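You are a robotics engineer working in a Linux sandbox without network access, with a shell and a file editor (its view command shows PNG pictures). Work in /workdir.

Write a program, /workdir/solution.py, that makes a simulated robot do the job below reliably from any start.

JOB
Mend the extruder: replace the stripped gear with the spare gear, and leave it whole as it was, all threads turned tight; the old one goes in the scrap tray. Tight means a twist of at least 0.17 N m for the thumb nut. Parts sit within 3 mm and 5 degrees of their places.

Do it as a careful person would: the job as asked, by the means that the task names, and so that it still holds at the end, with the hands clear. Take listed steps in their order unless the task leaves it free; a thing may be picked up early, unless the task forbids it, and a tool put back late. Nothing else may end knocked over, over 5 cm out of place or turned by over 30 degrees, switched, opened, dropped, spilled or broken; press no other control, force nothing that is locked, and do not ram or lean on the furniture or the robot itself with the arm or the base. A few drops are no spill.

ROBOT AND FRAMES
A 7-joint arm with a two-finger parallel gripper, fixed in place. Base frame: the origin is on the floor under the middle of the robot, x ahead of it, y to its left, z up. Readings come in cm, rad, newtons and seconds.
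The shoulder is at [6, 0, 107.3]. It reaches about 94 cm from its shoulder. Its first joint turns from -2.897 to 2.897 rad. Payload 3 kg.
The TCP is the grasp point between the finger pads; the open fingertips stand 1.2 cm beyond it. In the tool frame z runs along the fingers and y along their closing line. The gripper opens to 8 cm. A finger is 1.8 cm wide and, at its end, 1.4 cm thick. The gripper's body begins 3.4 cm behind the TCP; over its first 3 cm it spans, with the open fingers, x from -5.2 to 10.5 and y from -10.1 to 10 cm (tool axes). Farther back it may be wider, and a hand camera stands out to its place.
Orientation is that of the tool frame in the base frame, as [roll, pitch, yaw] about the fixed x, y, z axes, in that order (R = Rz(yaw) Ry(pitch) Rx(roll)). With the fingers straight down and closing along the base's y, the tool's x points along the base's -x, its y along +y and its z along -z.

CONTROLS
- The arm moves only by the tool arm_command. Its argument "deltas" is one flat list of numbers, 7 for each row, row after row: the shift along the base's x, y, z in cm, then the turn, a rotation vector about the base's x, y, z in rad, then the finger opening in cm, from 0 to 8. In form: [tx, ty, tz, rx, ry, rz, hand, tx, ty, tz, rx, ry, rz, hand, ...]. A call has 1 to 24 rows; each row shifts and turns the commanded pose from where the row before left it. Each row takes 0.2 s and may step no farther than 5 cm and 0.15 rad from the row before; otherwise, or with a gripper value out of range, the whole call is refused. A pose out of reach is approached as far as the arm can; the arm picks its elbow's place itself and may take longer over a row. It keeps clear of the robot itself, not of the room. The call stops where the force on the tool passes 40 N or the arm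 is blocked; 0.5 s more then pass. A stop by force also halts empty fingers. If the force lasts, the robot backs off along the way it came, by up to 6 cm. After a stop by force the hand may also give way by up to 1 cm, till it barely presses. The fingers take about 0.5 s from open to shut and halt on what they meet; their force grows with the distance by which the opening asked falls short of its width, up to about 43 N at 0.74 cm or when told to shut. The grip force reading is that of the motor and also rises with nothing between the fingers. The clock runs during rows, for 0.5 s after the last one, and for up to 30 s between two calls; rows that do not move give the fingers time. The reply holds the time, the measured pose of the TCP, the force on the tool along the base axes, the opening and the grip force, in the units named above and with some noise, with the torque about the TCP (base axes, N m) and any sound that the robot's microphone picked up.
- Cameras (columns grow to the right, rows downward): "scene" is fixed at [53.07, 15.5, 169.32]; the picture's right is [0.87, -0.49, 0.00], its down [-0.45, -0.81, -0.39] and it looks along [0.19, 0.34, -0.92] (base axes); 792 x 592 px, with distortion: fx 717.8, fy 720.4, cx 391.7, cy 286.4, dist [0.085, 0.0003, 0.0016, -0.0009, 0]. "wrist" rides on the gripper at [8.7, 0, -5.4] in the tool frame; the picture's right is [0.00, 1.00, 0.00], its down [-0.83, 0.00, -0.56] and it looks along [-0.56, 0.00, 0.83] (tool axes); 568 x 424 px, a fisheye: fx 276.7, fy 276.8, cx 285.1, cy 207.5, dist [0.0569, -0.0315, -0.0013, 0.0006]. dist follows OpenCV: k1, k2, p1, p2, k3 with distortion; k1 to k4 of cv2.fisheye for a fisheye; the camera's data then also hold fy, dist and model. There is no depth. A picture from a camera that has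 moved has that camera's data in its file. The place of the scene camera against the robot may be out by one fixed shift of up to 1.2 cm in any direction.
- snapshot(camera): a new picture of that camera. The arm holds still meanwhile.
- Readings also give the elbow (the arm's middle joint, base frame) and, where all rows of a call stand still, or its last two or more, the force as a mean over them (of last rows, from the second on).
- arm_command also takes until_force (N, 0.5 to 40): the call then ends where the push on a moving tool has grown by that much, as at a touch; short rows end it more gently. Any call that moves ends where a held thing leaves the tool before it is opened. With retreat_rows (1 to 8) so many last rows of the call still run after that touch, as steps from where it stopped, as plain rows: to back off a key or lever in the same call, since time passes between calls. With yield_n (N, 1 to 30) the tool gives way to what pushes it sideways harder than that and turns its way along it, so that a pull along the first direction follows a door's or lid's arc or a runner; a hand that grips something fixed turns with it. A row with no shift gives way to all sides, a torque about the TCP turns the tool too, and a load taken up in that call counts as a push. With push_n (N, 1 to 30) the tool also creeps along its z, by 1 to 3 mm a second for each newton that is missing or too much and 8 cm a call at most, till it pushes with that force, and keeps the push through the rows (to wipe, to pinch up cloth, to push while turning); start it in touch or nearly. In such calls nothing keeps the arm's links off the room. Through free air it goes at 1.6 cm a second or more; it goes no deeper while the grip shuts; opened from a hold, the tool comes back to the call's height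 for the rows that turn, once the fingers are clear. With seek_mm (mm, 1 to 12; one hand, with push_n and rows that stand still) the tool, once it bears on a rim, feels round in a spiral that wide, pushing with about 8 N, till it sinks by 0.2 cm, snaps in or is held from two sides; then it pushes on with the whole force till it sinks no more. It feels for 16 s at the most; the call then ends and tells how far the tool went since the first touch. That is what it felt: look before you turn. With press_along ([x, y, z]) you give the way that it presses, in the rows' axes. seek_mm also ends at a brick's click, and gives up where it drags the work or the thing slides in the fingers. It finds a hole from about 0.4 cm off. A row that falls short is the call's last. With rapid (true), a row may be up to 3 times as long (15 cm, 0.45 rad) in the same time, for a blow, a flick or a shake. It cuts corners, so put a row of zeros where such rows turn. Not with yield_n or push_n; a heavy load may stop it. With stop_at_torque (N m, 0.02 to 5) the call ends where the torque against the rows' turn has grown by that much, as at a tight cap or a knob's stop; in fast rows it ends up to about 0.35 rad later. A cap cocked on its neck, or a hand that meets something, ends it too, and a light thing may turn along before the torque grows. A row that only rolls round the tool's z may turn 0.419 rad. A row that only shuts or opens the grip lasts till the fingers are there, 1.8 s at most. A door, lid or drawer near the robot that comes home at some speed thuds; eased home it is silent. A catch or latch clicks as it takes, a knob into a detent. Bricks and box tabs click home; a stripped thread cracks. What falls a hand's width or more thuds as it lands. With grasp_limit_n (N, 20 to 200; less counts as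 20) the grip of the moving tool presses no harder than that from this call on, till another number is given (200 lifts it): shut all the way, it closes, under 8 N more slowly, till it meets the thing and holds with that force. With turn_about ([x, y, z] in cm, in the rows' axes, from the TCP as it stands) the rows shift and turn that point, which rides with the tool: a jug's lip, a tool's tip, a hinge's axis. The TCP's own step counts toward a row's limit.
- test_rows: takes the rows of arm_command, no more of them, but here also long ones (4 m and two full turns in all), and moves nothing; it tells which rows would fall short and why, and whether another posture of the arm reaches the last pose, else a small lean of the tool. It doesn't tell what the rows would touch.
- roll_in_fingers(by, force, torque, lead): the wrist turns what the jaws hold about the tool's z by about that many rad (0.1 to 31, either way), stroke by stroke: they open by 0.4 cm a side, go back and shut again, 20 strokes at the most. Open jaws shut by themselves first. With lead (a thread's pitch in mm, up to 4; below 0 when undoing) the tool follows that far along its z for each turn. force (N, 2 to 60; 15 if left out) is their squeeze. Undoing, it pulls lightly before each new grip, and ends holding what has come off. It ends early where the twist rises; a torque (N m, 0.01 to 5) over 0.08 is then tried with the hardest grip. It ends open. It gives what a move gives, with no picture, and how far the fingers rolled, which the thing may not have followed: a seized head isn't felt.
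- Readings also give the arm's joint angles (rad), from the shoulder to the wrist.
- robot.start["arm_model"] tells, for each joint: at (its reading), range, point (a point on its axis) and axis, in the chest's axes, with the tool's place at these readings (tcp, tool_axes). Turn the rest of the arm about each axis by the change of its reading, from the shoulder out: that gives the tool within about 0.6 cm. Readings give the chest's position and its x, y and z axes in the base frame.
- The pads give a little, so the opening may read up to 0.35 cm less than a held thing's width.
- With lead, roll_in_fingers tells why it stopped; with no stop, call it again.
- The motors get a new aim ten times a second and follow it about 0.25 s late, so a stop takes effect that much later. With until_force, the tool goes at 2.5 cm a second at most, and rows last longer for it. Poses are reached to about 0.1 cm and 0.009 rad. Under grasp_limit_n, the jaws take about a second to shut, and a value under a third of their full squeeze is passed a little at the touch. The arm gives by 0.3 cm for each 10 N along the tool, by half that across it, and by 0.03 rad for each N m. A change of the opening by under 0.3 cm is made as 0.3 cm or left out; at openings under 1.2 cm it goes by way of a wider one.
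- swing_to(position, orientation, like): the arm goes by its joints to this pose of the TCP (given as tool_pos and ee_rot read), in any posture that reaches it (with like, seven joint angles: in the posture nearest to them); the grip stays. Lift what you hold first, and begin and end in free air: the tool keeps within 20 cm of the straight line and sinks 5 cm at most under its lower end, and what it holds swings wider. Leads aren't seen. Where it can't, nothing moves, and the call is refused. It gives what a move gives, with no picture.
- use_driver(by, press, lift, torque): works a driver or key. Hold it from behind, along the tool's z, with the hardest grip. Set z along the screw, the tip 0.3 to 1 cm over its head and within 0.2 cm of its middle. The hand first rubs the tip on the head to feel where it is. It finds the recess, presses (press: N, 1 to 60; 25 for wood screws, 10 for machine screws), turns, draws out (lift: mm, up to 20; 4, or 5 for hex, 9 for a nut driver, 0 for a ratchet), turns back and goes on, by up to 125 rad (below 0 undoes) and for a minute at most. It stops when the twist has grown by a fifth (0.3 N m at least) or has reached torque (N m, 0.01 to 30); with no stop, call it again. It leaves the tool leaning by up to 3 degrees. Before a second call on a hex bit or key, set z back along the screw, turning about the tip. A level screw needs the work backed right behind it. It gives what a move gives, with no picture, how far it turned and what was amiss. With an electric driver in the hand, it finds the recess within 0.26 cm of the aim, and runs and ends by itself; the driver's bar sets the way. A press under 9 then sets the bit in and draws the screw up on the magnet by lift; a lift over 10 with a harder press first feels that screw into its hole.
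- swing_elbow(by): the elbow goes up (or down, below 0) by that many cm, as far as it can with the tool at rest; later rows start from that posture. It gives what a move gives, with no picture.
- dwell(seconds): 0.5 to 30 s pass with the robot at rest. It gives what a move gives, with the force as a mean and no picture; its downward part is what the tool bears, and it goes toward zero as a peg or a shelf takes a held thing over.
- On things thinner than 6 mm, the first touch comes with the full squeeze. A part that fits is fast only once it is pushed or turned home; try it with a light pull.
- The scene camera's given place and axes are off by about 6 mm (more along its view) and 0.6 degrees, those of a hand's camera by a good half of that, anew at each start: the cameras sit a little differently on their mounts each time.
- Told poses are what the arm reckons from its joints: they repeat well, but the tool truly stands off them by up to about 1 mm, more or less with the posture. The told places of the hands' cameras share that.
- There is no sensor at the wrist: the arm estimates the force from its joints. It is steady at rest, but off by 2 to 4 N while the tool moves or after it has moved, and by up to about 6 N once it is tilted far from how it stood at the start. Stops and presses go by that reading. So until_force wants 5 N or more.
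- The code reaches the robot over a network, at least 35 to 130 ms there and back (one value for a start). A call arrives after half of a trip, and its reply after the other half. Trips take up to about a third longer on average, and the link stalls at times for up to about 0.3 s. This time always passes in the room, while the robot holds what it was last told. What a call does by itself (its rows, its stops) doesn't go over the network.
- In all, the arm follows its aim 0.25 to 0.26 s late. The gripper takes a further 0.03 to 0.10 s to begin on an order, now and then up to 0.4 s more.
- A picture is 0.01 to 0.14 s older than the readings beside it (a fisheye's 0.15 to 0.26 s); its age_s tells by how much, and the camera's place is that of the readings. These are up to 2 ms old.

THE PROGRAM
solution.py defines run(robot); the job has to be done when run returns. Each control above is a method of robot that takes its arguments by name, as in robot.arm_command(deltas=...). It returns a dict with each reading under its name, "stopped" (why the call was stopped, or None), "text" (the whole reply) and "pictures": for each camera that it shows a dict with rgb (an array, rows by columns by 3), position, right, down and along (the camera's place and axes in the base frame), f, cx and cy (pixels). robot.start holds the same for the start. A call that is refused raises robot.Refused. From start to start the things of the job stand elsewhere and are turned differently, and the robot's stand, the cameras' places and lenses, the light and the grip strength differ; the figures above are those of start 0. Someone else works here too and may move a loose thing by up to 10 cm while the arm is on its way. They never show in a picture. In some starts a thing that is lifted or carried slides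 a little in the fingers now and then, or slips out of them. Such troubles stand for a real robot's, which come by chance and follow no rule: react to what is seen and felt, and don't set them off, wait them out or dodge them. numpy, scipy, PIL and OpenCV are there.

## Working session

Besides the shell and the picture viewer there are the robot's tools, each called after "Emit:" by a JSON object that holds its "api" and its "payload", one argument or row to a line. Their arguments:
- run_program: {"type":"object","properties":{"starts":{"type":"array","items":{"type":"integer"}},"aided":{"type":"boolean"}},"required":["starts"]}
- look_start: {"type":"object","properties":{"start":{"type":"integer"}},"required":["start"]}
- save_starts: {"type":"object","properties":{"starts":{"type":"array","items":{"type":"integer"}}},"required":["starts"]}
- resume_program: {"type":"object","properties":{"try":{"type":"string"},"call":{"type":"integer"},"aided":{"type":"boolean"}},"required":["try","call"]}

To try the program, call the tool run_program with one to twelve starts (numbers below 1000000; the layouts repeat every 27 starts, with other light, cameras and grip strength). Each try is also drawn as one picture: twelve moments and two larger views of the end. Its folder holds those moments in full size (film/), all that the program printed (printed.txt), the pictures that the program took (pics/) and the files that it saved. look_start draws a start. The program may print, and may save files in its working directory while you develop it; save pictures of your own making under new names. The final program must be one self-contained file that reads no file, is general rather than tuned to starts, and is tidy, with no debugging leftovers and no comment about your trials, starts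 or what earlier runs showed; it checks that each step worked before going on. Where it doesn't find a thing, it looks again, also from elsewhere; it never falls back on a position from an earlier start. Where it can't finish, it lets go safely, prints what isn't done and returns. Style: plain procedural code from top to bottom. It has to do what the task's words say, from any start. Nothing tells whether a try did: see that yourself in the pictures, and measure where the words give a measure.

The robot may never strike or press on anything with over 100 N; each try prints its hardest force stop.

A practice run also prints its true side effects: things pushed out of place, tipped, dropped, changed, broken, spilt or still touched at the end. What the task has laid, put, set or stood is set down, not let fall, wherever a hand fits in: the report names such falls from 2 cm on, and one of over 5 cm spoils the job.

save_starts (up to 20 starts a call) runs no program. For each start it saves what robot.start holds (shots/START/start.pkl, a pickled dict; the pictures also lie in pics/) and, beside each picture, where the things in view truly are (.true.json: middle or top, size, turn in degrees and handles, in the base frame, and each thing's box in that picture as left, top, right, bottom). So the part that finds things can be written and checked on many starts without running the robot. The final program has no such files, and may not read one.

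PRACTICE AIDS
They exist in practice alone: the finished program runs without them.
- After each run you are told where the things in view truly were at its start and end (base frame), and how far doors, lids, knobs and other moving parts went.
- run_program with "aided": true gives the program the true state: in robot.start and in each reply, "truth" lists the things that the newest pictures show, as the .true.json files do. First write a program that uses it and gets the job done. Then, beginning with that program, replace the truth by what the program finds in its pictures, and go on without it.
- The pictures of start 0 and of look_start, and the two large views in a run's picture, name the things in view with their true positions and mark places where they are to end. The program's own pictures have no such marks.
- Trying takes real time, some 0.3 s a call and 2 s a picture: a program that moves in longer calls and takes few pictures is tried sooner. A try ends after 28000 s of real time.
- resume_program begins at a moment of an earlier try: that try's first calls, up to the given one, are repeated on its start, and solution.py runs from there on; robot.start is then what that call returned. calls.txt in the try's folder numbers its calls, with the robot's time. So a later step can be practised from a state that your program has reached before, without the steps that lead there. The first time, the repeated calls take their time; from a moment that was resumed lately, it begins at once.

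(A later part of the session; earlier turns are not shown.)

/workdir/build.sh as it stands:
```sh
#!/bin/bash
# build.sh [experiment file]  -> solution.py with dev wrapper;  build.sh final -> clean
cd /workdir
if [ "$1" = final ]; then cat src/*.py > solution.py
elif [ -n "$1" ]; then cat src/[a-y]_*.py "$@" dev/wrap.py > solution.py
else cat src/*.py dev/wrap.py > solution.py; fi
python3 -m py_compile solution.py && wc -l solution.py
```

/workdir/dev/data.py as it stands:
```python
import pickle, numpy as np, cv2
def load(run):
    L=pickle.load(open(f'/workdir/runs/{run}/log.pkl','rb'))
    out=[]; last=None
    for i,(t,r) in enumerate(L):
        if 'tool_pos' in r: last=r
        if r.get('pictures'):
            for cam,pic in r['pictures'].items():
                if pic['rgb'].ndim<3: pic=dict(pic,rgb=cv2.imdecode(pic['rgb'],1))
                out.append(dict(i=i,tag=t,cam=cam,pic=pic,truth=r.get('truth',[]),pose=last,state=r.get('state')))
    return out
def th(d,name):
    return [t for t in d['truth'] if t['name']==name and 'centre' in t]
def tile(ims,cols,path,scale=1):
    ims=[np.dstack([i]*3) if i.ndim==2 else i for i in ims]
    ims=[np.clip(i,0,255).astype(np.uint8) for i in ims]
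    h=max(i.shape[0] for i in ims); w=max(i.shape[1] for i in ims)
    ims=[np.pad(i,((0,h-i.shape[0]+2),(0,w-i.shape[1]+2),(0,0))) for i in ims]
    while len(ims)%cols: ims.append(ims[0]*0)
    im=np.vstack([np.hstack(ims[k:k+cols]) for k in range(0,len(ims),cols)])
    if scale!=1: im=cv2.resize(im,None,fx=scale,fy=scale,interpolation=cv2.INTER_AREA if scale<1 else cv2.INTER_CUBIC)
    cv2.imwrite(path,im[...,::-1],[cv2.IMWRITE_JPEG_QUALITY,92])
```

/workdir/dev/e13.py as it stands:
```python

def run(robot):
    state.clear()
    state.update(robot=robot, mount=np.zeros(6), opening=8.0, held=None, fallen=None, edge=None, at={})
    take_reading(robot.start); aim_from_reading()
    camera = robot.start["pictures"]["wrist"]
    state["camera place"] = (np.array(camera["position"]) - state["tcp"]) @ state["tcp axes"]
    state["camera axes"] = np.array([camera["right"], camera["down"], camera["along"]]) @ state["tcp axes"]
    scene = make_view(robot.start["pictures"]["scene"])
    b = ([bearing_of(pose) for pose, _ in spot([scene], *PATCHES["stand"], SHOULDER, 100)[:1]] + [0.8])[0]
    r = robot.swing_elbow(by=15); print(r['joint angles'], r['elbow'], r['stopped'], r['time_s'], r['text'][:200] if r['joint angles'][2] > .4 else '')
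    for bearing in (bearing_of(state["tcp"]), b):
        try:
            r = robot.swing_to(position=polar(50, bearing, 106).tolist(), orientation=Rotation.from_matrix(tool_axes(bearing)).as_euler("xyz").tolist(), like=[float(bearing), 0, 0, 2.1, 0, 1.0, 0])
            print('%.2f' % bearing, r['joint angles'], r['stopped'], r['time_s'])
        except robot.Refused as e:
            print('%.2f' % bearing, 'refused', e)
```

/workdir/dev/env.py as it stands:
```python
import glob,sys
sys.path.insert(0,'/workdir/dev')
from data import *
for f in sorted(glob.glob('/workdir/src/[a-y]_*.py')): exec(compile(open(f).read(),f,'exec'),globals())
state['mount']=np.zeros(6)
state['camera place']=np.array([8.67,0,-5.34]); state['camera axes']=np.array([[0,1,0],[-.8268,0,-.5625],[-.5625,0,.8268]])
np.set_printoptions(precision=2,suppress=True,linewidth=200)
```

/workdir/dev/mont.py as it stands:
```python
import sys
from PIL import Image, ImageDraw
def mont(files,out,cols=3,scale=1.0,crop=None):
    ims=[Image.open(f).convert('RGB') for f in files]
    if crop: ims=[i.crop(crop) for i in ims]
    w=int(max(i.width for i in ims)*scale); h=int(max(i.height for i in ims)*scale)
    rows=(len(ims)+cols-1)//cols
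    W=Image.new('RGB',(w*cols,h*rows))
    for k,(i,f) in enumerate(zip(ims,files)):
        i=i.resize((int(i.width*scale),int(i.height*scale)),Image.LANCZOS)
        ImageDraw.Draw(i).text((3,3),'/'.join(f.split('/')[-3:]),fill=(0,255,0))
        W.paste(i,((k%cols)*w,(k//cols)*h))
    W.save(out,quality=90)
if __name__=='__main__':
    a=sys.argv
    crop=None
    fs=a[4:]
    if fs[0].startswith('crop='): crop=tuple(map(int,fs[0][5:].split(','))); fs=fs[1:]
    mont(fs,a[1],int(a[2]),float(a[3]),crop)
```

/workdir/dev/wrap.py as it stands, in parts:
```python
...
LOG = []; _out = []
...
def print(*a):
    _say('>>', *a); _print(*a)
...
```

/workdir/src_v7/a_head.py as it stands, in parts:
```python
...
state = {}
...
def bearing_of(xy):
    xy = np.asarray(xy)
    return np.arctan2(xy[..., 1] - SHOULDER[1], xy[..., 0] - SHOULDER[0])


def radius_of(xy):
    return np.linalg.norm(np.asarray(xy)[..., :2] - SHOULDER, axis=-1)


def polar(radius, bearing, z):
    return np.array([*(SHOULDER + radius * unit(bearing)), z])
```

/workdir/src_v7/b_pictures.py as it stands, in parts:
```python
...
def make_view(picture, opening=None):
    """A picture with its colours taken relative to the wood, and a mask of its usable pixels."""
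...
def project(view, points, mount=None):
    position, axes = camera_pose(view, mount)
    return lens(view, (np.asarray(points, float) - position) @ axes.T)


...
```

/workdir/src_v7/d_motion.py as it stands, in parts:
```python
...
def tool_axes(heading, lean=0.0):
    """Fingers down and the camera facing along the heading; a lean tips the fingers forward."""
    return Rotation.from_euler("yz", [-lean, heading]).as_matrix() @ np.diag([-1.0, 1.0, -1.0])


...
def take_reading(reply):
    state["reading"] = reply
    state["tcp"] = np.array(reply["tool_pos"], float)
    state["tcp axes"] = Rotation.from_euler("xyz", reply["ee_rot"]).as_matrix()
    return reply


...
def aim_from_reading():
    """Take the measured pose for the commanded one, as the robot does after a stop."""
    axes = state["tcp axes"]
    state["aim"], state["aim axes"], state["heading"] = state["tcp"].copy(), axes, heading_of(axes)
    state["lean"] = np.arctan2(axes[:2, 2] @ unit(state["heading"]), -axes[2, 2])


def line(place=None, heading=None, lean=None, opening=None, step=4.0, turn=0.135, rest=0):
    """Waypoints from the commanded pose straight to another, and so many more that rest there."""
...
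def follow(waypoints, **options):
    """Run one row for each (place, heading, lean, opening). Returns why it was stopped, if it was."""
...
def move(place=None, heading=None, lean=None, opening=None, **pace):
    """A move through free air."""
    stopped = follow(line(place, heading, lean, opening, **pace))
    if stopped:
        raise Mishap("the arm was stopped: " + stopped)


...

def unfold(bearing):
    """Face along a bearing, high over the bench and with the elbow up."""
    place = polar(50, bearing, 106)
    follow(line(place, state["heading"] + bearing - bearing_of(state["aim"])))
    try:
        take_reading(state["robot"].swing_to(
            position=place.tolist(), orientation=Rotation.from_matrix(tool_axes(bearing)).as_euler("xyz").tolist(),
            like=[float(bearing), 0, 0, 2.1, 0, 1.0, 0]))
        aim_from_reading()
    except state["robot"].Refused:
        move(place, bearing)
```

Emit:
{"api": "run_program", "payload": {
  "starts": [110,218],
  "aided": true
}}

```text
start 110: the program ran to its end; ended at 2 s after 3 calls; force stops 0; side effects: none; picture: runs/021_start110/film.png
truly, at the start (base frame, cm): extruder stand middle [24.3, 75.0, 81.5], turned -40.0 degrees; motor pinion middle [21.4, 77.5, 82.5], turned -40.0 degrees; spare gear middle [13.1, 60.0, 77.0], turned 175.0 degrees; drive gear middle [26.2, 73.3, 82.8], turned -40.0 degrees; gear cover middle [24.3, 75.0, 85.5], turned -40.0 degrees; thumb nut middle [19.4, 79.1, 86.6], turned -40.0 degrees; thumb nut middle [29.1, 70.8, 86.6], turned -40.0 degrees; stripped gear middle [23.7, 75.5, 82.6], turned -40.0 degrees; scrap tray top [0.7, 77.1, 76.4], turned -45.0 degrees
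truly, at the end (base frame, cm): extruder stand middle [24.3, 75.0, 81.5], turned -40.0 degrees; motor pinion middle [21.4, 77.5, 82.5], turned -40.0 degrees; spare gear middle [13.1, 60.0, 77.0], turned 175.0 degrees; drive gear middle [26.2, 73.3, 82.8], turned -40.0 degrees; gear cover middle [24.3, 75.0, 85.5], turned -40.0 degrees; thumb nut middle [19.4, 79.1, 86.6], turned -40.0 degrees; thumb nut middle [29.1, 70.8, 86.6], turned -40.0 degrees; stripped gear middle [23.7, 75.5, 82.6], turned -40.0 degrees; scrap tray top [0.7, 77.1, 76.4], turned -45.0 degrees
[1.262, -0.517, 0.799, 2.33, 0.389, 1.216, 1.848] [-2.91, -8.32, 137.58] None 2.0 time_s: 2.0
tool_pos: [-18.89, 36.42, 110.67]
ee_rot: [-3.14, 0.0, 3.141]
ft_force: [-0.6, -0.3, -0.3]
torque: [0.0, 0.06, -0.14]
grip_width: 8.0
finger_force: 0.0
joint angles: [1.262, -0.517, 0.799,
2.17 refused it found no way there; nothing moved
1.33 refused it found no way there; nothing moved
real 3 cpu 1 sim 0 calls 2

start 218: the program ran to its end; ended at 2 s after 3 calls; force stops 0; side effects: none; picture: runs/021_start218/film.png
truly, at the start (base frame, cm): extruder stand middle [24.3, 75.0, 81.5], turned -40.0 degrees; motor pinion middle [21.4, 77.5, 82.5], turned -40.0 degrees; spare gear middle [13.1, 60.0, 77.0], turned 175.0 degrees; drive gear middle [26.2, 73.3, 82.8], turned -40.0 degrees; gear cover middle [24.3, 75.0, 85.5], turned -40.0 degrees; thumb nut middle [19.4, 79.1, 86.6], turned -40.0 degrees; thumb nut middle [29.1, 70.8, 86.6], turned -40.0 degrees; stripped gear middle [23.7, 75.5, 82.6], turned -40.0 degrees; scrap tray top [0.7, 77.1, 76.4], turned -45.0 degrees
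truly, at the end (base frame, cm): extruder stand middle [24.3, 75.0, 81.5], turned -40.0 degrees; motor pinion middle [21.4, 77.5, 82.5], turned -40.0 degrees; spare gear middle [13.1, 60.0, 77.0], turned 175.0 degrees; drive gear middle [26.2, 73.3, 82.8], turned -40.0 degrees; gear cover middle [24.3, 75.0, 85.5], turned -40.0 degrees; thumb nut middle [19.4, 79.1, 86.6], turned -40.0 degrees; thumb nut middle [29.1, 70.8, 86.6], turned -40.0 degrees; stripped gear middle [23.7, 75.5, 82.6], turned -40.0 degrees; scrap tray top [0.7, 77.1, 76.4], turned -45.0 degrees
[1.257, -0.513, 0.826, 2.354, 0.401, 1.182, 1.855] [-3.1, -8.18, 137.61] None 2.0 time_s: 2.0
tool_pos: [-19.31, 36.2, 109.33]
ee_rot: [3.141, 0.0, 3.14]
ft_force: [-0.5, 1.5, 1.9]
torque: [-0.03, -0.01, 0.07]
grip_width: 8.01
finger_force: 0.1
joint angles: [1.257, -0.513, 0.826, 
2.18 refused it found no way there; nothing moved
1.33 refused it found no way there; nothing moved
real 3 cpu 1 sim 0 calls 2
```

```bash
cd /workdir && python3 - <<'E'
s=open('dev/e13.py').read()
a=s.split('    r = robot.swing_elbow')[0]
a+='''    for _ in range(4):
        r = take_reading(robot.swing_elbow(by=15)); print('elbow', r['joint angles'], r['elbow'][2], r['stopped'])
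    aim_from_reading()
    place = polar(50, b, 106)
    print(follow(line(place, state["heading"] + b - bearing_of(state["aim"]))), state['reading']['joint angles'])
    for bearing in (b,):
        try:
            r = robot.swing_to(position=polar(50, bearing, 106).tolist(), orientation=Rotation.from_matrix(tool_axes(bearing)).as_euler("xyz").tolist(), like=[float(bearing), 0, 0, 2.1, 0, 1.0, 0])
            print('%.2f' % bearing, r['joint angles'], r['stopped'], r['time_s'])
        except robot.Refused as e:
            print('%.2f' % bearing, 'refused', e)
'''
open('dev/e13.py','w').write(a)
E
./build.sh dev/e13.py; python3 dev/mont.py /tmp/m.png 2 0.8 shots/110/pics/000_scene.png shots/110/pics/000_wrist.png
```

```text
1554 solution.py
```

Emit:
{"api": "run_program", "payload": {
  "starts": [110,218],
  "aided": true
}}

```text
start 110: the program ran to its end; ended at 8 s after 6 calls; force stops 0; side effects: none; picture: runs/022_start110/film.png
truly, at the start (base frame, cm): extruder stand middle [24.3, 75.0, 81.5], turned -40.0 degrees; motor pinion middle [21.4, 77.5, 82.5], turned -40.0 degrees; spare gear middle [13.1, 60.0, 77.0], turned 175.0 degrees; drive gear middle [26.2, 73.3, 82.8], turned -40.0 degrees; gear cover middle [24.3, 75.0, 85.5], turned -40.0 degrees; thumb nut middle [19.4, 79.1, 86.6], turned -40.0 degrees; thumb nut middle [29.1, 70.8, 86.6], turned -40.0 degrees; stripped gear middle [23.7, 75.5, 82.6], turned -40.0 degrees; scrap tray top [0.7, 77.1, 76.4], turned -45.0 degrees
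truly, at the end (base frame, cm): extruder stand middle [24.3, 75.0, 81.5], turned -40.0 degrees; motor pinion middle [21.4, 77.5, 82.5], turned -40.0 degrees; spare gear middle [13.1, 60.0, 77.0], turned 175.0 degrees; drive gear middle [26.2, 73.3, 82.8], turned -40.0 degrees; axle spacer middle [23.7, 75.5, 84.3], turned -40.0 degrees; thrust bearing middle [26.2, 73.3, 84.5], turned -40.0 degrees; gear cover middle [24.3, 75.0, 85.5], turned -40.0 degrees; thumb nut middle [19.4, 79.1, 86.6], turned -40.0 degrees; thumb nut middle [29.1, 70.8, 86.6], turned -40.0 degrees; stripped gear middle [23.7, 75.5, 82.6], turned -40.0 degrees; scrap tray top [0.7, 77.1, 76.4], turned -45.0 degrees
elbow [1.271, -0.511, 0.792, 2.33, 0.382, 1.215, 1.855] 137.68 None
elbow [1.269, -0.513, 0.792, 2.33, 0.384, 1.215, 1.854] 137.71 None
elbow [1.269, -0.513, 0.792, 2.33, 0.384, 1.215, 1.854] 137.71 None
elbow [1.269, -0.513, 0.792, 2.33, 0.384, 1.215, 1.854] 137.71 None
out of reach, approached as far as the arm can [0.089, -1.656, 0.983, 2.293, 1.223, 2.061, 1.171]
1.33 refused it found no way there; nothing moved
real 6 cpu 1 sim 8 calls 6

start 218: the program ran to its end; ended at 8 s after 6 calls; force stops 0; side effects: none; picture: runs/022_start218/film.png
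truly, at the start (base frame, cm): extruder stand middle [24.3, 75.0, 81.5], turned -40.0 degrees; motor pinion middle [21.4, 77.5, 82.5], turned -40.0 degrees; spare gear middle [13.1, 60.0, 77.0], turned 175.0 degrees; drive gear middle [26.2, 73.3, 82.8], turned -40.0 degrees; gear cover middle [24.3, 75.0, 85.5], turned -40.0 degrees; thumb nut middle [19.4, 79.1, 86.6], turned -40.0 degrees; thumb nut middle [29.1, 70.8, 86.6], turned -40.0 degrees; stripped gear middle [23.7, 75.5, 82.6], turned -40.0 degrees; scrap tray top [0.7, 77.1, 76.4], turned -45.0 degrees
truly, at the end (base frame, cm): extruder stand middle [24.3, 75.0, 81.5], turned -40.0 degrees; motor pinion middle [21.4, 77.5, 82.5], turned -40.0 degrees; spare gear middle [13.1, 60.0, 77.0], turned 175.0 degrees; drive gear middle [26.2, 73.3, 82.8], turned -40.0 degrees; axle spacer middle [23.7, 75.5, 84.3], turned -40.0 degrees; thrust bearing middle [26.2, 73.3, 84.5], turned -40.0 degrees; gear cover middle [24.3, 75.0, 85.5], turned -40.0 degrees; thumb nut middle [19.4, 79.1, 86.6], turned -40.0 degrees; thumb nut middle [29.1, 70.8, 86.6], turned -40.0 degrees; stripped gear middle [23.7, 75.5, 82.6], turned -40.0 degrees; scrap tray top [0.7, 77.1, 76.4], turned -45.0 degrees
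elbow [1.251, -0.515, 0.829, 2.354, 0.403, 1.182, 1.854] 137.61 None
elbow [1.251, -0.515, 0.829, 2.354, 0.405, 1.183, 1.852] 137.51 None
elbow [1.251, -0.515, 0.829, 2.354, 0.405, 1.183, 1.852] 137.51 None
elbow [1.251, -0.515, 0.829, 2.354, 0.405, 1.183, 1.852] 137.51 None
out of reach, approached as far as the arm can [0.248, -1.484, 1.052, 2.327, 1.138, 1.876, 1.251]
1.33 refused it found no way there; nothing moved
real 6 cpu 1 sim 8 calls 6
```

View /tmp/m.png

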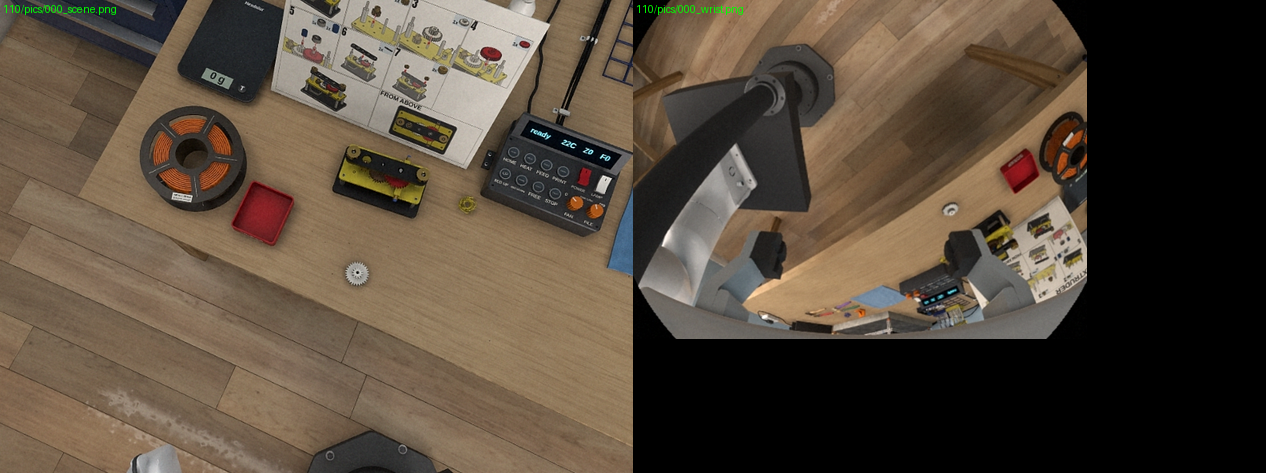

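```bash
cd /workdir && python3 - <<'E'
import re
s=open('src/d_motion.py').read()
old=s[s.index('def unfold(bearing):'):]
new='''def unfold(bearing):
    """Face along a bearing, high over the bench, with the wrist unwound and the elbow up."""
    place, wrist = polar(50, bearing, 106), state["reading"]["joint angles"][6]
    follow([(state["aim"], state["heading"] + turn, state["lean"], 8.0) for turn in np.linspace(0, wrist, 24)])
    follow(line(place, bearing, 0.0))
    try:
        take_reading(state["robot"].swing_to(
            position=place.tolist(), orientation=Rotation.from_matrix(tool_axes(bearing)).as_euler("xyz").tolist(),
            like=[float(bearing), 0, 0, 2.1, 0, 1.0, 0]))
        aim_from_reading()
    except state["robot"].Refused:
        move(place, bearing, 0.0)
'''
open('src/d_motion.py','w').write(s.replace(old,new))
s=open('dev/e13.py').read()
a=s.split('    for _ in range(4):')[0]
a+='''    unfold(b)
    for n, r in LOG[1:]: print(r['call'][0], r['joint angles'], r['stopped'])
'''
open('dev/e13.py','w').write(a)
E
./build.sh dev/e13.py
```

```text
1545 solution.py
```

Emit:
{"api": "run_program", "payload": {
  "starts": [110,218,2],
  "aided": true
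}}

```text
start 110: the program crashed; ended at 10 s after 4 calls; force stops 0; side effects: none; picture: runs/023_start110/film.png
truly, at the start (base frame, cm): extruder stand middle [24.3, 75.0, 81.5], turned -40.0 degrees; motor pinion middle [21.4, 77.5, 82.5], turned -40.0 degrees; spare gear middle [13.1, 60.0, 77.0], turned 175.0 degrees; drive gear middle [26.2, 73.3, 82.8], turned -40.0 degrees; gear cover middle [24.3, 75.0, 85.5], turned -40.0 degrees; thumb nut middle [19.4, 79.1, 86.6], turned -40.0 degrees; thumb nut middle [29.1, 70.8, 86.6], turned -40.0 degrees; stripped gear middle [23.7, 75.5, 82.6], turned -40.0 degrees; scrap tray top [0.7, 77.1, 76.4], turned -45.0 degrees
truly, at the end (base frame, cm): extruder stand middle [24.3, 75.0, 81.5], turned -40.0 degrees; motor pinion middle [21.4, 77.5, 82.5], turned -40.0 degrees; spare gear middle [13.1, 60.0, 77.0], turned 175.0 degrees; drive gear middle [26.2, 73.3, 82.8], turned -40.0 degrees; thrust bearing middle [26.2, 73.3, 84.5], turned -40.0 degrees; gear cover middle [24.3, 75.0, 85.5], turned -40.0 degrees; thumb nut middle [19.4, 79.1, 86.6], turned -40.0 degrees; thumb nut middle [29.1, 70.8, 86.6], turned -40.0 degrees; stripped gear middle [23.7, 75.5, 82.6], turned -40.0 degrees; scrap tray top [0.7, 77.1, 76.4], turned -45.0 degrees
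real 7 cpu 1 sim 10 calls 4
Traceback (most recent call last):
  File "solution.py", line 592, in unfold
    take_reading(state["robot"].swing_to(
                 ~~~~~~~~~~~~~~~~~~~~~~~^
  File "solution.py", line 1490, in call
    r = f(**kw)
Refused: it found no way there; nothing moved

During handling of the above exception, another exception occurred:

Traceback (most recent call last):
  File "solution.py", line 1542, in run
    _run(Proxy(robot))
    ~~~~^^^^^^^^^^^^^^
  File "solution.py", line 1466, in run
    unfold(b)
    ~~~~~~^^^
  File "solution.py", line 597, in unfold
    move(place, bearing, 0.0)
    ~~~~^^^^^^^^^^^^^^^^^^^^^
  File "solution.py", line 540, in move
    raise Mishap("the arm was stopped: " + stopped)
<run_path>.Mishap: the arm was stopped: out of reach, approached as far as the arm can

start 218: the program crashed; ended at 10 s after 4 calls; force stops 0; side effects: none; picture: runs/023_start218/film.png
truly, at the start (base frame, cm): extruder stand middle [24.3, 75.0, 81.5], turned -40.0 degrees; motor pinion middle [21.4, 77.5, 82.5], turned -40.0 degrees; spare gear middle [13.1, 60.0, 77.0], turned 175.0 degrees; drive gear middle [26.2, 73.3, 82.8], turned -40.0 degrees; gear cover middle [24.3, 75.0, 85.5], turned -40.0 degrees; thumb nut middle [19.4, 79.1, 86.6], turned -40.0 degrees; thumb nut middle [29.1, 70.8, 86.6], turned -40.0 degrees; stripped gear middle [23.7, 75.5, 82.6], turned -40.0 degrees; scrap tray top [0.7, 77.1, 76.4], turned -45.0 degrees
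truly, at the end (base frame, cm): extruder stand middle [24.3, 75.0, 81.5], turned -40.0 degrees; motor pinion middle [21.4, 77.5, 82.5], turned -40.0 degrees; spare gear middle [13.1, 60.0, 77.0], turned 175.0 degrees; drive gear middle [26.2, 73.3, 82.8], turned -40.0 degrees; thrust bearing middle [26.2, 73.3, 84.5], turned -40.0 degrees; gear cover middle [24.3, 75.0, 85.5], turned -40.0 degrees; thumb nut middle [19.4, 79.1, 86.6], turned -40.0 degrees; thumb nut middle [29.1, 70.8, 86.6], turned -40.0 degrees; stripped gear middle [23.7, 75.5, 82.6], turned -40.0 degrees; scrap tray top [0.7, 77.1, 76.4], turned -45.0 degrees
real 7 cpu 1 sim 10 calls 4
Traceback (most recent call last):
  File "solution.py", line 592, in unfold
    take_reading(state["robot"].swing_to(
                 ~~~~~~~~~~~~~~~~~~~~~~~^
  File "solution.py", line 1490, in call
    r = f(**kw)
Refused: it found no way there; nothing moved

During handling of the above exception, another exception occurred:

Traceback (most recent call last):
  File "solution.py", line 1542, in run
    _run(Proxy(robot))
    ~~~~^^^^^^^^^^^^^^
  File "solution.py", line 1466, in run
    unfold(b)
    ~~~~~~^^^
  File "solution.py", line 597, in unfold
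    move(place, bearing, 0.0)
    ~~~~^^^^^^^^^^^^^^^^^^^^^
  File "solution.py", line 540, in move
    raise Mishap("the arm was stopped: " + stopped)
<run_path>.Mishap: the arm was stopped: out of reach, approached as far as the arm can

start 2: the program crashed; ended at 10 s after 4 calls; force stops 0; side effects: none; picture: runs/023_start2/film.png
truly, at the start (base frame, cm): extruder stand middle [24.3, 75.0, 81.5], turned -40.0 degrees; motor pinion middle [21.4, 77.5, 82.5], turned -40.0 degrees; spare gear middle [13.1, 60.0, 77.0], turned 175.0 degrees; drive gear middle [26.2, 73.3, 82.8], turned -40.0 degrees; gear cover middle [24.3, 75.0, 85.5], turned -40.0 degrees; thumb nut middle [19.4, 79.1, 86.6], turned -40.0 degrees; thumb nut middle [29.1, 70.8, 86.6], turned -40.0 degrees; stripped gear middle [23.7, 75.5, 82.6], turned -40.0 degrees; scrap tray top [0.7, 77.1, 76.4], turned -45.0 degrees
truly, at the end (base frame, cm): extruder stand middle [24.3, 75.0, 81.5], turned -40.0 degrees; motor pinion middle [21.4, 77.5, 82.5], turned -40.0 degrees; spare gear middle [13.1, 60.0, 77.0], turned 175.0 degrees; drive gear middle [26.2, 73.3, 82.8], turned -40.0 degrees; thrust bearing middle [26.2, 73.3, 84.5], turned -40.0 degrees; gear cover middle [24.3, 75.0, 85.5], turned -40.0 degrees; thumb nut middle [19.4, 79.1, 86.6], turned -40.0 degrees; thumb nut middle [29.1, 70.8, 86.6], turned -40.0 degrees; stripped gear middle [23.7, 75.5, 82.6], turned -40.0 degrees; scrap tray top [0.7, 77.1, 76.4], turned -45.0 degrees
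real 7 cpu 1 sim 10 calls 4
Traceback (most recent call last):
  File "solution.py", line 592, in unfold
    take_reading(state["robot"].swing_to(
                 ~~~~~~~~~~~~~~~~~~~~~~~^
  File "solution.py", line 1490, in call
    r = f(**kw)
Refused: it found no way there; nothing moved

During handling of the above exception, another exception occurred:

Traceback (most recent call last):
  File "solution.py", line 1542, in run
    _run(Proxy(robot))
    ~~~~^^^^^^^^^^^^^^
  File "solution.py", line 1466, in run
    unfold(b)
    ~~~~~~^^^
  File "solution.py", line 597, in unfold
    move(place, bearing, 0.0)
    ~~~~^^^^^^^^^^^^^^^^^^^^^
  File "solution.py", line 540, in move
    raise Mishap("the arm was stopped: " + stopped)
<run_path>.Mishap: the arm was stopped: out of reach, approached as far as the arm can
```

```bash
cd /workdir && python3 - <<'E'
import pickle, numpy as np, glob
for f in ['runs/023_start110','runs/023_start2']+sorted(glob.glob('runs/01*_start2'))[-2:]:
    try: L=pickle.load(open(f+'/log.pkl','rb'))
    except Exception as e: print(f,e); continue
    print(f)
    for n,r in L[:4]:
        print(' ',n[-12:], r['tool_pos'], r['ee_rot'][2], r['joint angles'], r['elbow'], [v for k,v in r.items() if k.startswith('out of')], r.get('call',[0])[0])
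E
```

```text
runs/023_start110
  start [-18.92, 36.39, 110.65] 3.141 [0.969, -0.726, 1.0, 2.307, 0.613, 1.333, 1.665] [-9.69, -10.59, 133.9] [] 0
  unfold [-18.87, 36.43, 110.65] -1.471 [1.269, -0.513, 0.792, 2.33, 0.384, 1.215, 0.182] [-2.7, -8.2, 137.72] [] arm_command
  unfold [-6.66, 40.42, 109.07] -1.586 [0.157, -1.59, 1.005, 2.302, 1.189, 1.993, -0.635] [-26.4, 1.88, 111.08] ["row 4 (row 4: the arm would meet the robot's body; short by 2.7 cm and 0.017 rad)"] arm_command
  unfold/move [-6.68, 40.42, 109.07] -1.586 [0.159, -1.59, 1.005, 2.302, 1.189, 1.993, -0.635] [-26.4, 1.88, 111.08] ["row 1 (row 1: the arm would meet the robot's body; short by 3.7 cm and 0.035 rad)"] arm_command
runs/023_start2
  start [-20.79, 35.46, 103.25] 3.14 [1.009, -0.632, 1.122, 2.426, 0.637, 1.115, 1.728] [-8.69, -9.39, 134.91] [] 0
  unfold [-20.78, 35.43, 103.23] -1.416 [1.136, -0.508, 1.023, 2.438, 0.504, 1.049, 0.101] [-5.3, -7.6, 136.99] [] arm_command
  unfold [-6.66, 40.23, 104.27] -1.561 [0.271, -1.518, 1.131, 2.391, 1.201, 1.827, -0.621] [-26.19, -1.2, 112.51] ["row 5 (row 5: the arm would meet the robot's body; short by 3.7 cm and 0.035 rad)"] arm_command
  unfold/move [-6.68, 40.22, 104.26] -1.559 [0.272, -1.518, 1.131, 2.391, 1.201, 1.827, -0.621] [-26.19, -1.2, 112.51] ["row 1 (row 1: the arm would meet the robot's body; short by 3.7 cm and 0.035 rad)"] arm_command
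runs/011_start2
  start [-20.79, 35.46, 103.25] 3.14 [1.009, -0.632, 1.122, 2.426, 0.637, 1.115, 1.728] [-8.69, -9.39, 134.91] [] 0
  survey [-9.57, 50.45, 104.78] -2.171 [-0.054, -1.248, 1.307, 1.953, 1.192, 1.885, 0.103] [-22.8, 9.51, 119.39] ["row 8 (row 8: the arm would meet the robot's body; short by 1.4 cm and 0.07 rad)"] arm_commandTraceback (most recent call last):
  File "<stdin>", line 7, in <module>
KeyError: 'tool_pos'
```

```bash
cd /workdir && ls -d runs/*_start2 runs/*_start29 2>/dev/null; python3 - <<'E'
import pickle, numpy as np, glob
for f in sorted(glob.glob('/workdir/shots/*/start.pkl'), key=lambda s:int(s.split('/')[-2])):
    n=int(f.split('/')[-2])
    r=pickle.load(open(f,'rb')); p=r['tool_pos']; c=r['pictures']['scene']['position']
    if n<27 or n%27==2: print(n, 'tcp b %.2f'%(np.arctan2(p[1],p[0]-6)), 'cam', c, 'b %.2f r %.0f'%(np.arctan2(c[1],c[0]-6), np.hypot(c[1],c[0]-6)))
E
```

```text
runs/011_start2
runs/013_start2
runs/023_start2
0 tcp b 0.93 cam [ 53.07  15.5  169.32] b 0.32 r 50
1 tcp b 1.00 cam [ 44.84  23.16 173.9 ] b 0.54 r 45
2 tcp b 2.22 cam [-20.54  41.38 173.01] b 2.14 r 49
3 tcp b 1.38 cam [ 22.55  46.89 176.29] b 1.23 r 50
4 tcp b 0.91 cam [  5.7   55.7  198.32] b 1.58 r 56
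5 tcp b 0.73 cam [ 48.99  49.37 172.1 ] b 0.85 r 65
6 tcp b 1.53 cam [ 36.2   36.25 172.59] b 0.88 r 47
7 tcp b 1.01 cam [ 50.41  17.96 168.62] b 0.38 r 48
8 tcp b 1.40 cam [  0.75  76.23 151.91] b 1.64 r 76
9 tcp b 0.38 cam [ 35.96  41.78 178.43] b 0.95 r 51
10 tcp b 0.67 cam [ 26.53  71.26 166.79] b 1.29 r 74
11 tcp b 0.68 cam [ 24.79  45.15 169.17] b 1.18 r 49
12 tcp b 1.06 cam [ 28.16  35.42 170.24] b 1.01 r 42
13 tcp b 0.21 cam [ 70.82 -34.5  138.71] b -0.49 r 73
14 tcp b 0.24 cam [ 33.58  25.95 174.81] b 0.75 r 38
15 tcp b 1.07 cam [  8.33  57.92 172.99] b 1.53 r 58
16 tcp b 1.38 cam [ 15.43  14.73 171.05] b 1.00 r 17
17 tcp b 0.20 cam [ 32.87  24.3  172.91] b 0.74 r 36
18 tcp b 0.82 cam [ 36.2   40.16 173.98] b 0.93 r 50
19 tcp b 1.50 cam [ 27.39  33.8  172.03] b 1.01 r 40
20 tcp b 1.28 cam [ 31.34  45.56 170.92] b 1.06 r 52
21 tcp b 1.35 cam [ 37.1   34.53 172.91] b 0.84 r 46
22 tcp b 0.79 cam [  6.99  38.74 169.39] b 1.55 r 39
23 tcp b 1.55 cam [ 35.69  45.96 175.35] b 1.00 r 55
24 tcp b 0.78 cam [ 14.08  47.07 169.75] b 1.40 r 48
25 tcp b 0.26 cam [ 44.91   7.46 169.14] b 0.19 r 40
26 tcp b 0.83 cam [ 42.61  36.53 174.67] b 0.78 r 52
29 tcp b 1.96 cam [ -7.57  59.57 171.44] b 1.79 r 61
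110 tcp b 2.17 cam [  0.51  48.93 176.61] b 1.68 r 49
137 tcp b 1.68 cam [-19.04  69.88 167.23] b 1.91 r 74
164 tcp b 1.22 cam [  0.43  56.57 174.41] b 1.67 r 57
191 tcp b 0.87 cam [-14.76  52.46 173.46] b 1.95 r 56
218 tcp b 2.18 cam [-14.01  58.77 176.27] b 1.90 r 62
245 tcp b 0.65 cam [ 11.29  21.93 176.75] b 1.33 r 23
272 tcp b 1.54 cam [-23.1   70.36 165.58] b 1.96 r 76
299 tcp b 1.81 cam [  8.05  49.69 170.36] b 1.53 r 50
326 tcp b 1.88 cam [-12.7   56.37 170.15] b 1.89 r 59
353 tcp b 0.94 cam [ -4.05  42.42 174.45] b 1.80 r 44
```

```bash
cd /workdir && head -c 1500 runs/013_start2/printed.txt; head -5 runs/013_start2/calls.txt; python3 - <<'E'
import pickle, numpy as np, glob
L=pickle.load(open('runs/013_start2/log.pkl','rb'))
for n,r in L[:4]:
    print(' ',n[-12:], r.get('tool_pos'), r.get('ee_rot'), r.get('joint angles'), r.get('elbow'), [v for k,v in r.items() if k.startswith('out of')], str(r.get('call',[0]))[:200])
E
python3 dev/mont.py /tmp/m.png 2 1.0 shots/110/pics/000_wrist.png shots/326/pics/000_wrist.png runs/023_start110/film/*00*.png runs/023_start110/film/*11*.png; ls runs/023_start110/film
```

```text
real 2 cpu 1 sim 0 calls 1
Traceback (most recent call last):
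  File "solution.py", line 1214, in run
    _run(Proxy(robot))
    ~~~~^^^^^^^^^^^^^^
  File "solution.py", line 1141, in run
    mend()
    ~~~~^^
  File "solution.py", line 1114, in mend
    get_to_know_bench()
    ~~~~~~~~~~~~~~~~~^^
  File "solution.py", line 783, in get_to_know_bench
    unfold(bearing)
    ~~~~~~^^^^^^^^^
  File "solution.py", line 550, in unfold
    take_reading(state["robot"].swing_to(position=polar(50, bearing, 106).tolist(), orientation=angles.tolist(),
                 ~~~~~~~~~~~~~~~~~~~~~~~^^^^^^^^^^^^^^^^^^^^^^^^^^^^^^^^^^^^^^^^^^^^^^^^^^^^^^^^^^^^^^^^^^^^^^^^
  File "solution.py", line 1167, in call
    r = f(**kw)
Refused: it found no way there; nothing moved
  start [-20.79, 35.46, 103.25] [-3.141, -0.002, 3.14] [1.009, -0.632, 1.122, 2.426, 0.637, 1.115, 1.728] [-8.69, -9.39, 134.91] [] [0]
00_0s.png
01_0s.png
02_0s.png
03_6s.png
04_6s.png
05_6s.png
06_6s.png
07_6s.png
08_6s.png
09_10s.png
10_10s.png
11_10s.pnghead: cannot open 'runs/013_start2/calls.txt' for reading: No such file or directory
```

View /workdir/runs/023_start110/film.png

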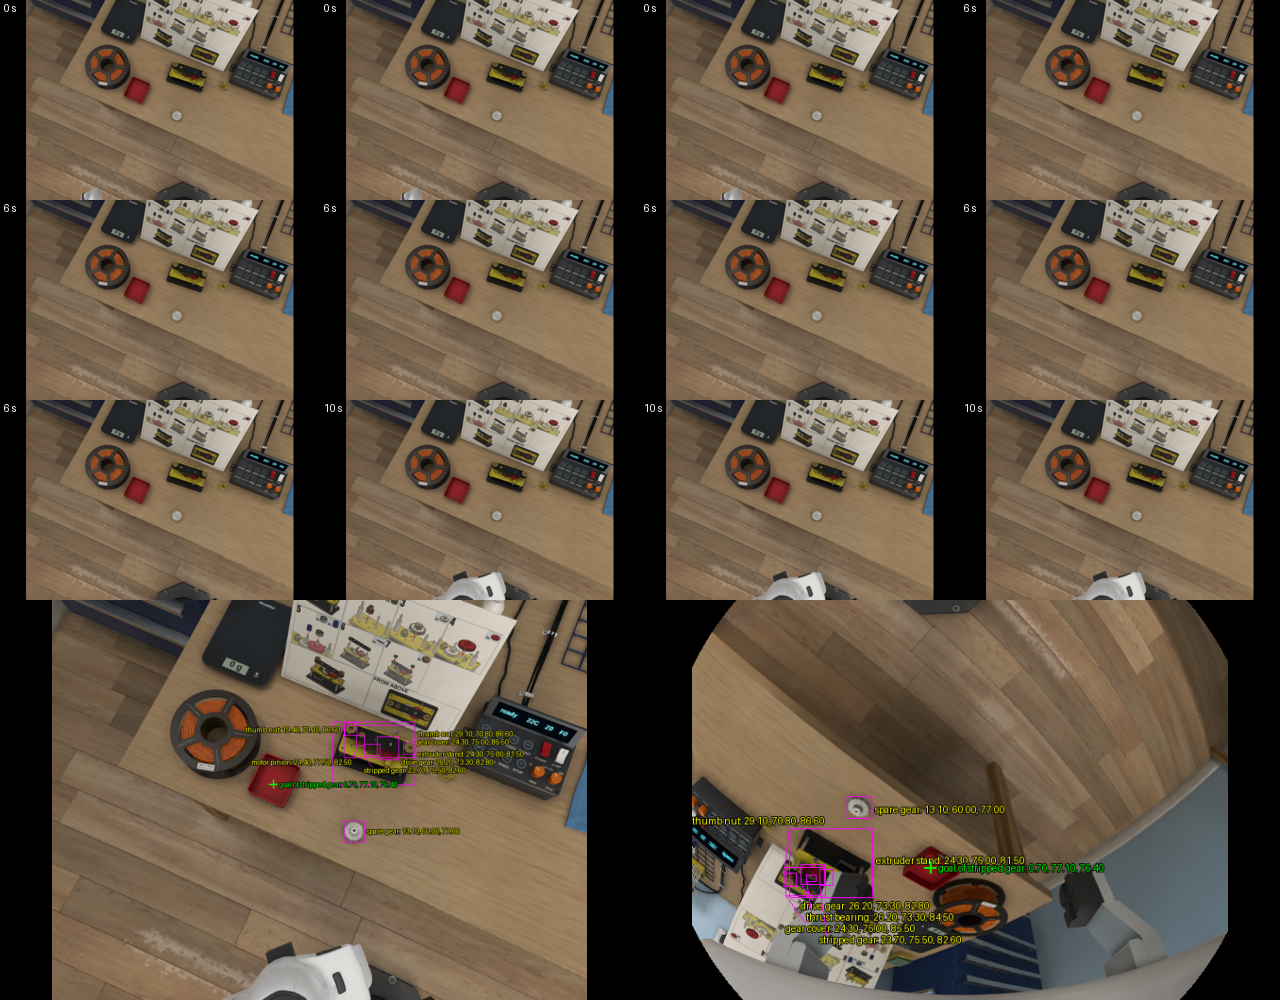

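```bash
cd /workdir && python3 dev/mont.py /tmp/m.png 2 1.1 shots/110/pics/000_wrist.png shots/326/pics/000_wrist.png shots/2/pics/000_wrist.png shots/16/pics/000_scene.png
```

```text
(no output)
```

View /tmp/m.png

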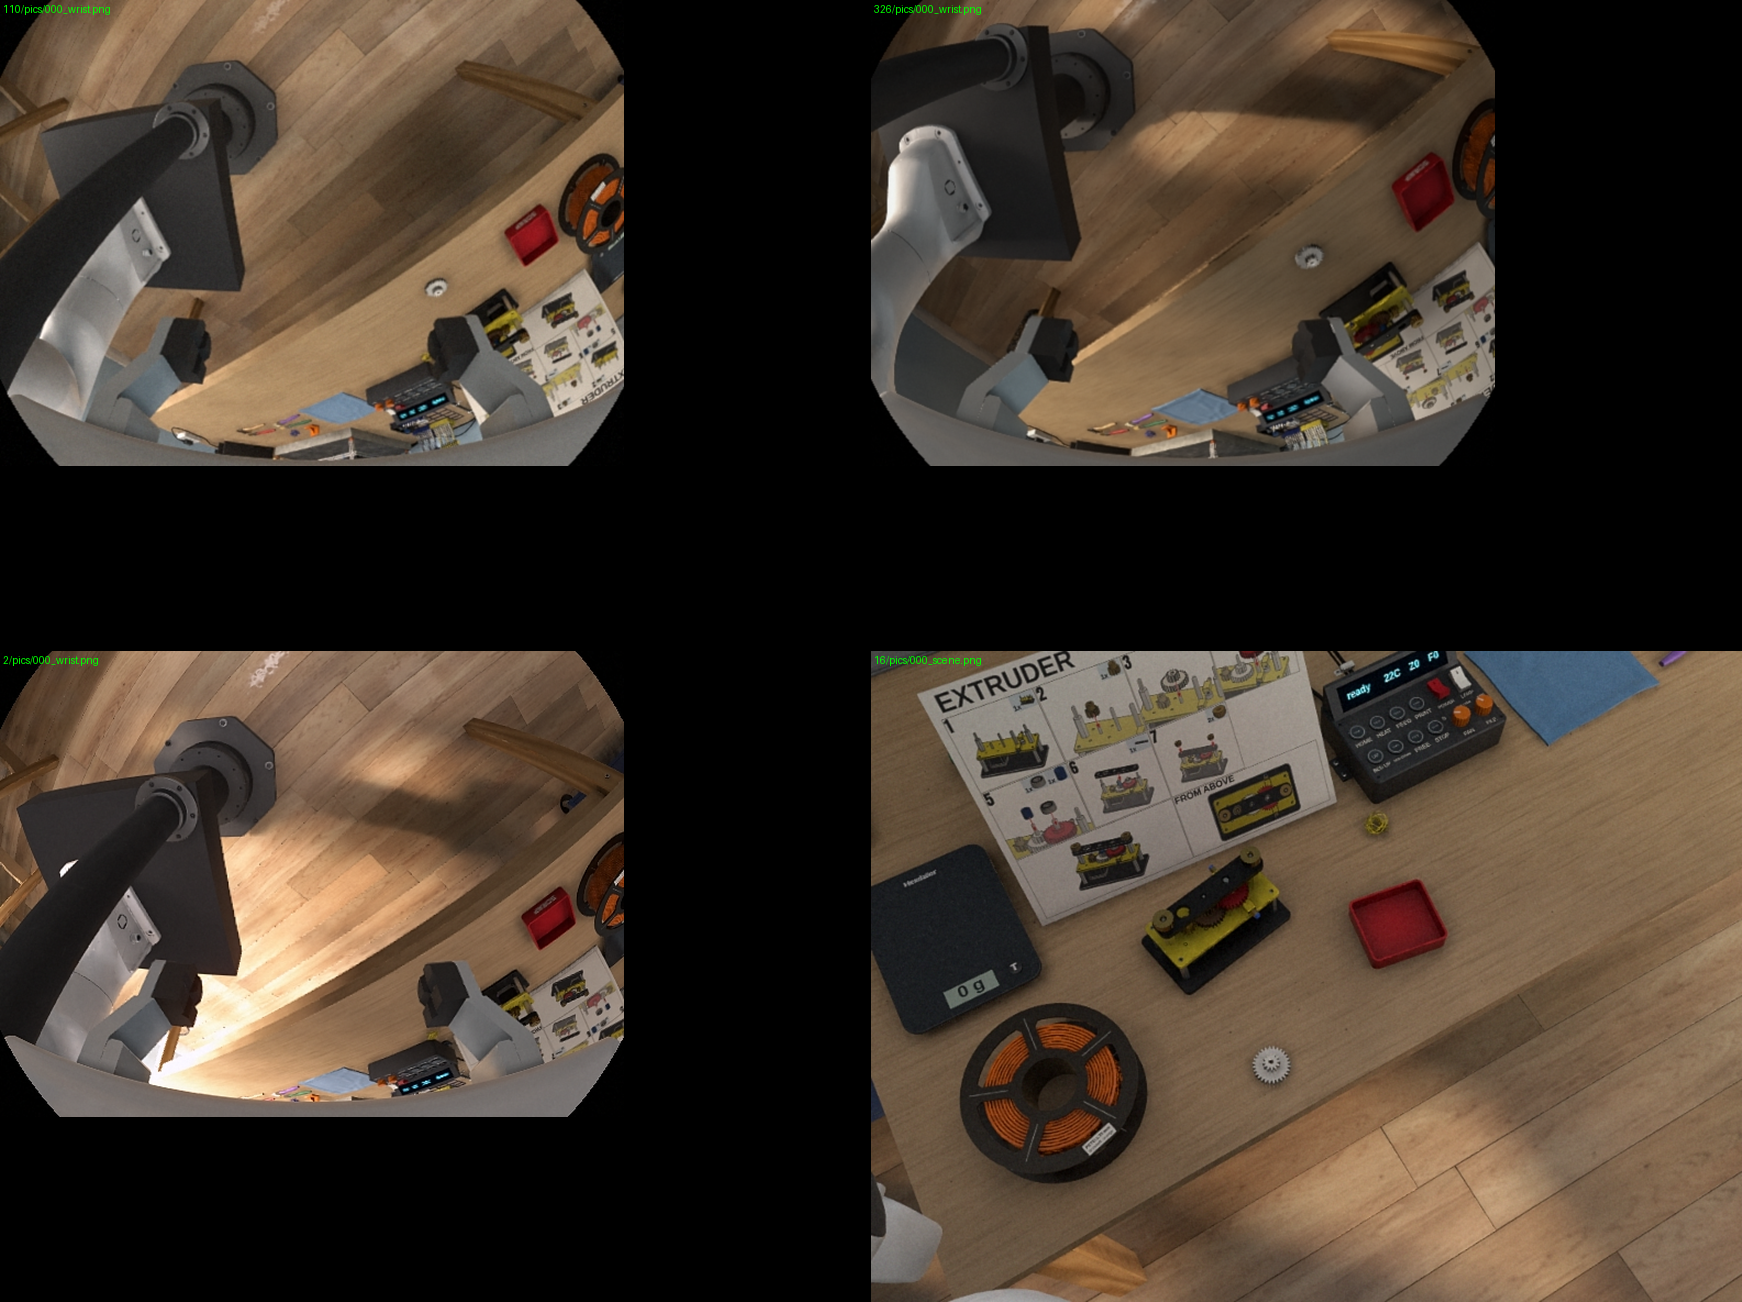

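```bash
cd /workdir/dev && python3 - <<'E'
exec(open('env.py').read())
import pickle
from scipy.optimize import least_squares
def V(n): return make_view(pickle.load(open(f'/workdir/shots/{n}/start.pkl','rb'))['pictures']['wrist'],8)
v=[V(110),V(326),V(2)]
px=[np.array([182,130])/1.1, np.array([1001-871,52])/1.1, np.array([168,806-651])/1.1]
r=least_squares(lambda p: np.concatenate([project(a,p)-b for a,b in zip(v,px)]),[-10,14,76]); print(r.x,r.fun)
ims=[]
for a in v:
    im=a['rgb'].copy()
    for z in range(76,150,4):
        for d in (0,):
            p=project(a,np.array([*r.x[:2],z])); cv2.circle(im,tuple(int(x) for x in p),2,(0,255,0),-1)
    ims.append(im[:,:300])
cv2.imwrite('/tmp/m.png',np.hstack(ims)[...,::-1])
E
```

```text
[-16.98  17.04  73.84] [ 0.72 -3.33 -1.91  1.63  1.31  1.17]
```

View /tmp/m.png

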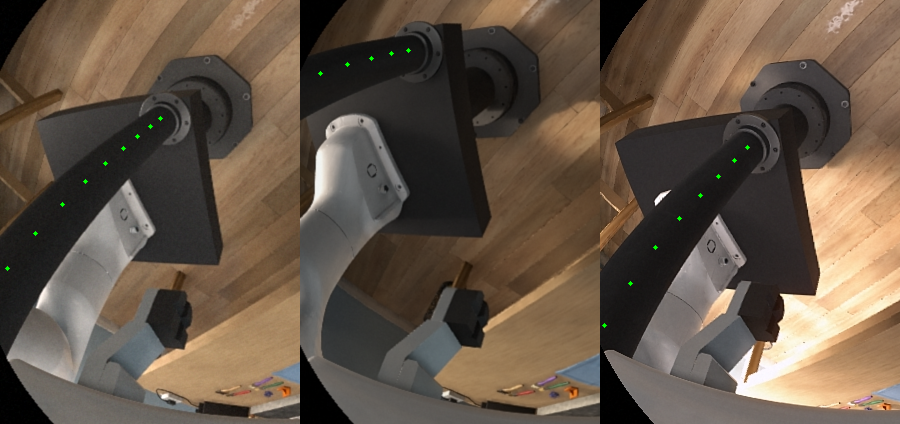

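```bash
cd /workdir/dev && cat > fk.py <<'E'
import pickle, numpy as np
from scipy.spatial.transform import Rotation as R
np.set_printoptions(precision=1,suppress=True,linewidth=200)
M=pickle.load(open('/workdir/shots/110/start.pkl','rb'))['arm_model']
def fk(q):
    P=np.array(M['point']+[M['tcp']],float); A=np.array(M['axis'],float); T=np.array(M['tool_axes'],float)
    for j in range(7):
        r=R.from_rotvec(A[j]*(q[j]-M['at'][j])); P[j+1:]=r.apply(P[j+1:]-P[j])+P[j]; A[j+1:]=r.apply(A[j+1:]) if j<6 else A[j+1:]
    return P+(0,0,107.3)
E
python3 - <<'E'
exec(open('fk.py').read())
for q in ([0.969,-0.726,1.0,2.307,0.613,1.333,1.665],[1.269,-0.513,0.792,2.33,0.384,1.215,0.182],[0.157,-1.59,1.005,2.302,1.189,1.993,-0.635],[-0.054,-1.248,1.307,1.953,1.192,1.885,0.103],[1.44,-0.391,0.419,2.478,0.182,1.03,1.738],[1.738,-0.129,0.141,2.248,0.021,1.023,-0.014]):
    P=fk(q); a,b=P[3],P[4]; t=np.clip(((-17,17)-a[:2])@(b-a)[:2]/((b-a)[:2]@(b-a)[:2]),0,1); c=a+t*(b-a)
    print(P[2],P[3],P[4],P[6],P[7],'nearest',c)
E
```

```text
[ -5.9 -17.3 130.9] [ -9.7 -10.6 133.9] [-18.1  27.7 131.4] [-19.   36.4 120.7] [-19.   36.4 110.7] nearest [-15.8  17.3 132.1]
[  1.4 -14.8 134.8] [ -2.7  -8.2 137.7] [-16.4  28.  131.4] [-18.9  36.5 120.7] [-18.9  36.5 110.7] nearest [-12.8  18.6 133.1]
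[-25.2  -4.9 106.7] [-26.4   1.9 111.1] [-12.   33.3 129.8] [ -6.7  40.4 119.1] [ -6.7  40.4 109.1] nearest [-19.   17.9 120.6]
[-23.9   1.6 117.3] [-22.8   9.5 119.4] [-11.3  46.3 126.8] [ -8.4  52.1 114.6] [ -9.5  50.5 104.8] nearest [-20.2  18.  121.1]
[  4.4 -11.9 136.5] [  2.   -4.6 139.4] [ -5.6  31.8 126.6] [ -7.   40.5 115.9] [ -7.   40.5 105.9] nearest [ -3.1  19.9 130.8]
[  6.7  -4.  138.6] [  4.2   3.8 139.7] [ -6.8  39.2 126.7] [ -9.4  47.6 116. ] [ -9.3  47.6 106. ] nearest [ -1.4  21.8 133.1]
```

```bash
cd /workdir && python3 - <<'E'
s=open('dev/e13.py').read()
a=s.split('    unfold(b)')[0]
a+='''    b0 = bearing_of(state['tcp']); r0 = radius_of(state['tcp'])
    def probe(points):
        rows, p = [], state['tcp']
        for q in points:
            rows += [*(q - p), 0, 0, 0, 8]; p = q
        r = robot.test_rows(deltas=[float(x) for x in rows]); return r['text'][:260].replace('\\n', ' ')
    for z in (125, 135, 145):
        print(z, probe([polar(r0, b0, z), polar(r0, 1.8, z), polar(r0, 1.3, z)]))
    print('back', probe([polar(48, b0, 112), polar(48, 2.6, 112), polar(45, 3.1, 125), polar(25, 3.3, 138), polar(12, 4.0, 140), polar(30, 0.5, 135)]))
    try:
        r = robot.swing_to(position=[-19, 36.4, 125], orientation=[np.pi / 2, 0, np.pi / 2 + 0.0])
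        print(r['joint angles'])
    except robot.Refused as e: print(e)
'''
open('dev/e13.py','w').write(a)
E
./build.sh dev/e13.py; python3 dev/mont.py /tmp/m.png 4 0.4 shots/{12,14,16,17,19,22,245,25}/pics/000_scene.png
```

```text
1556 solution.py
```

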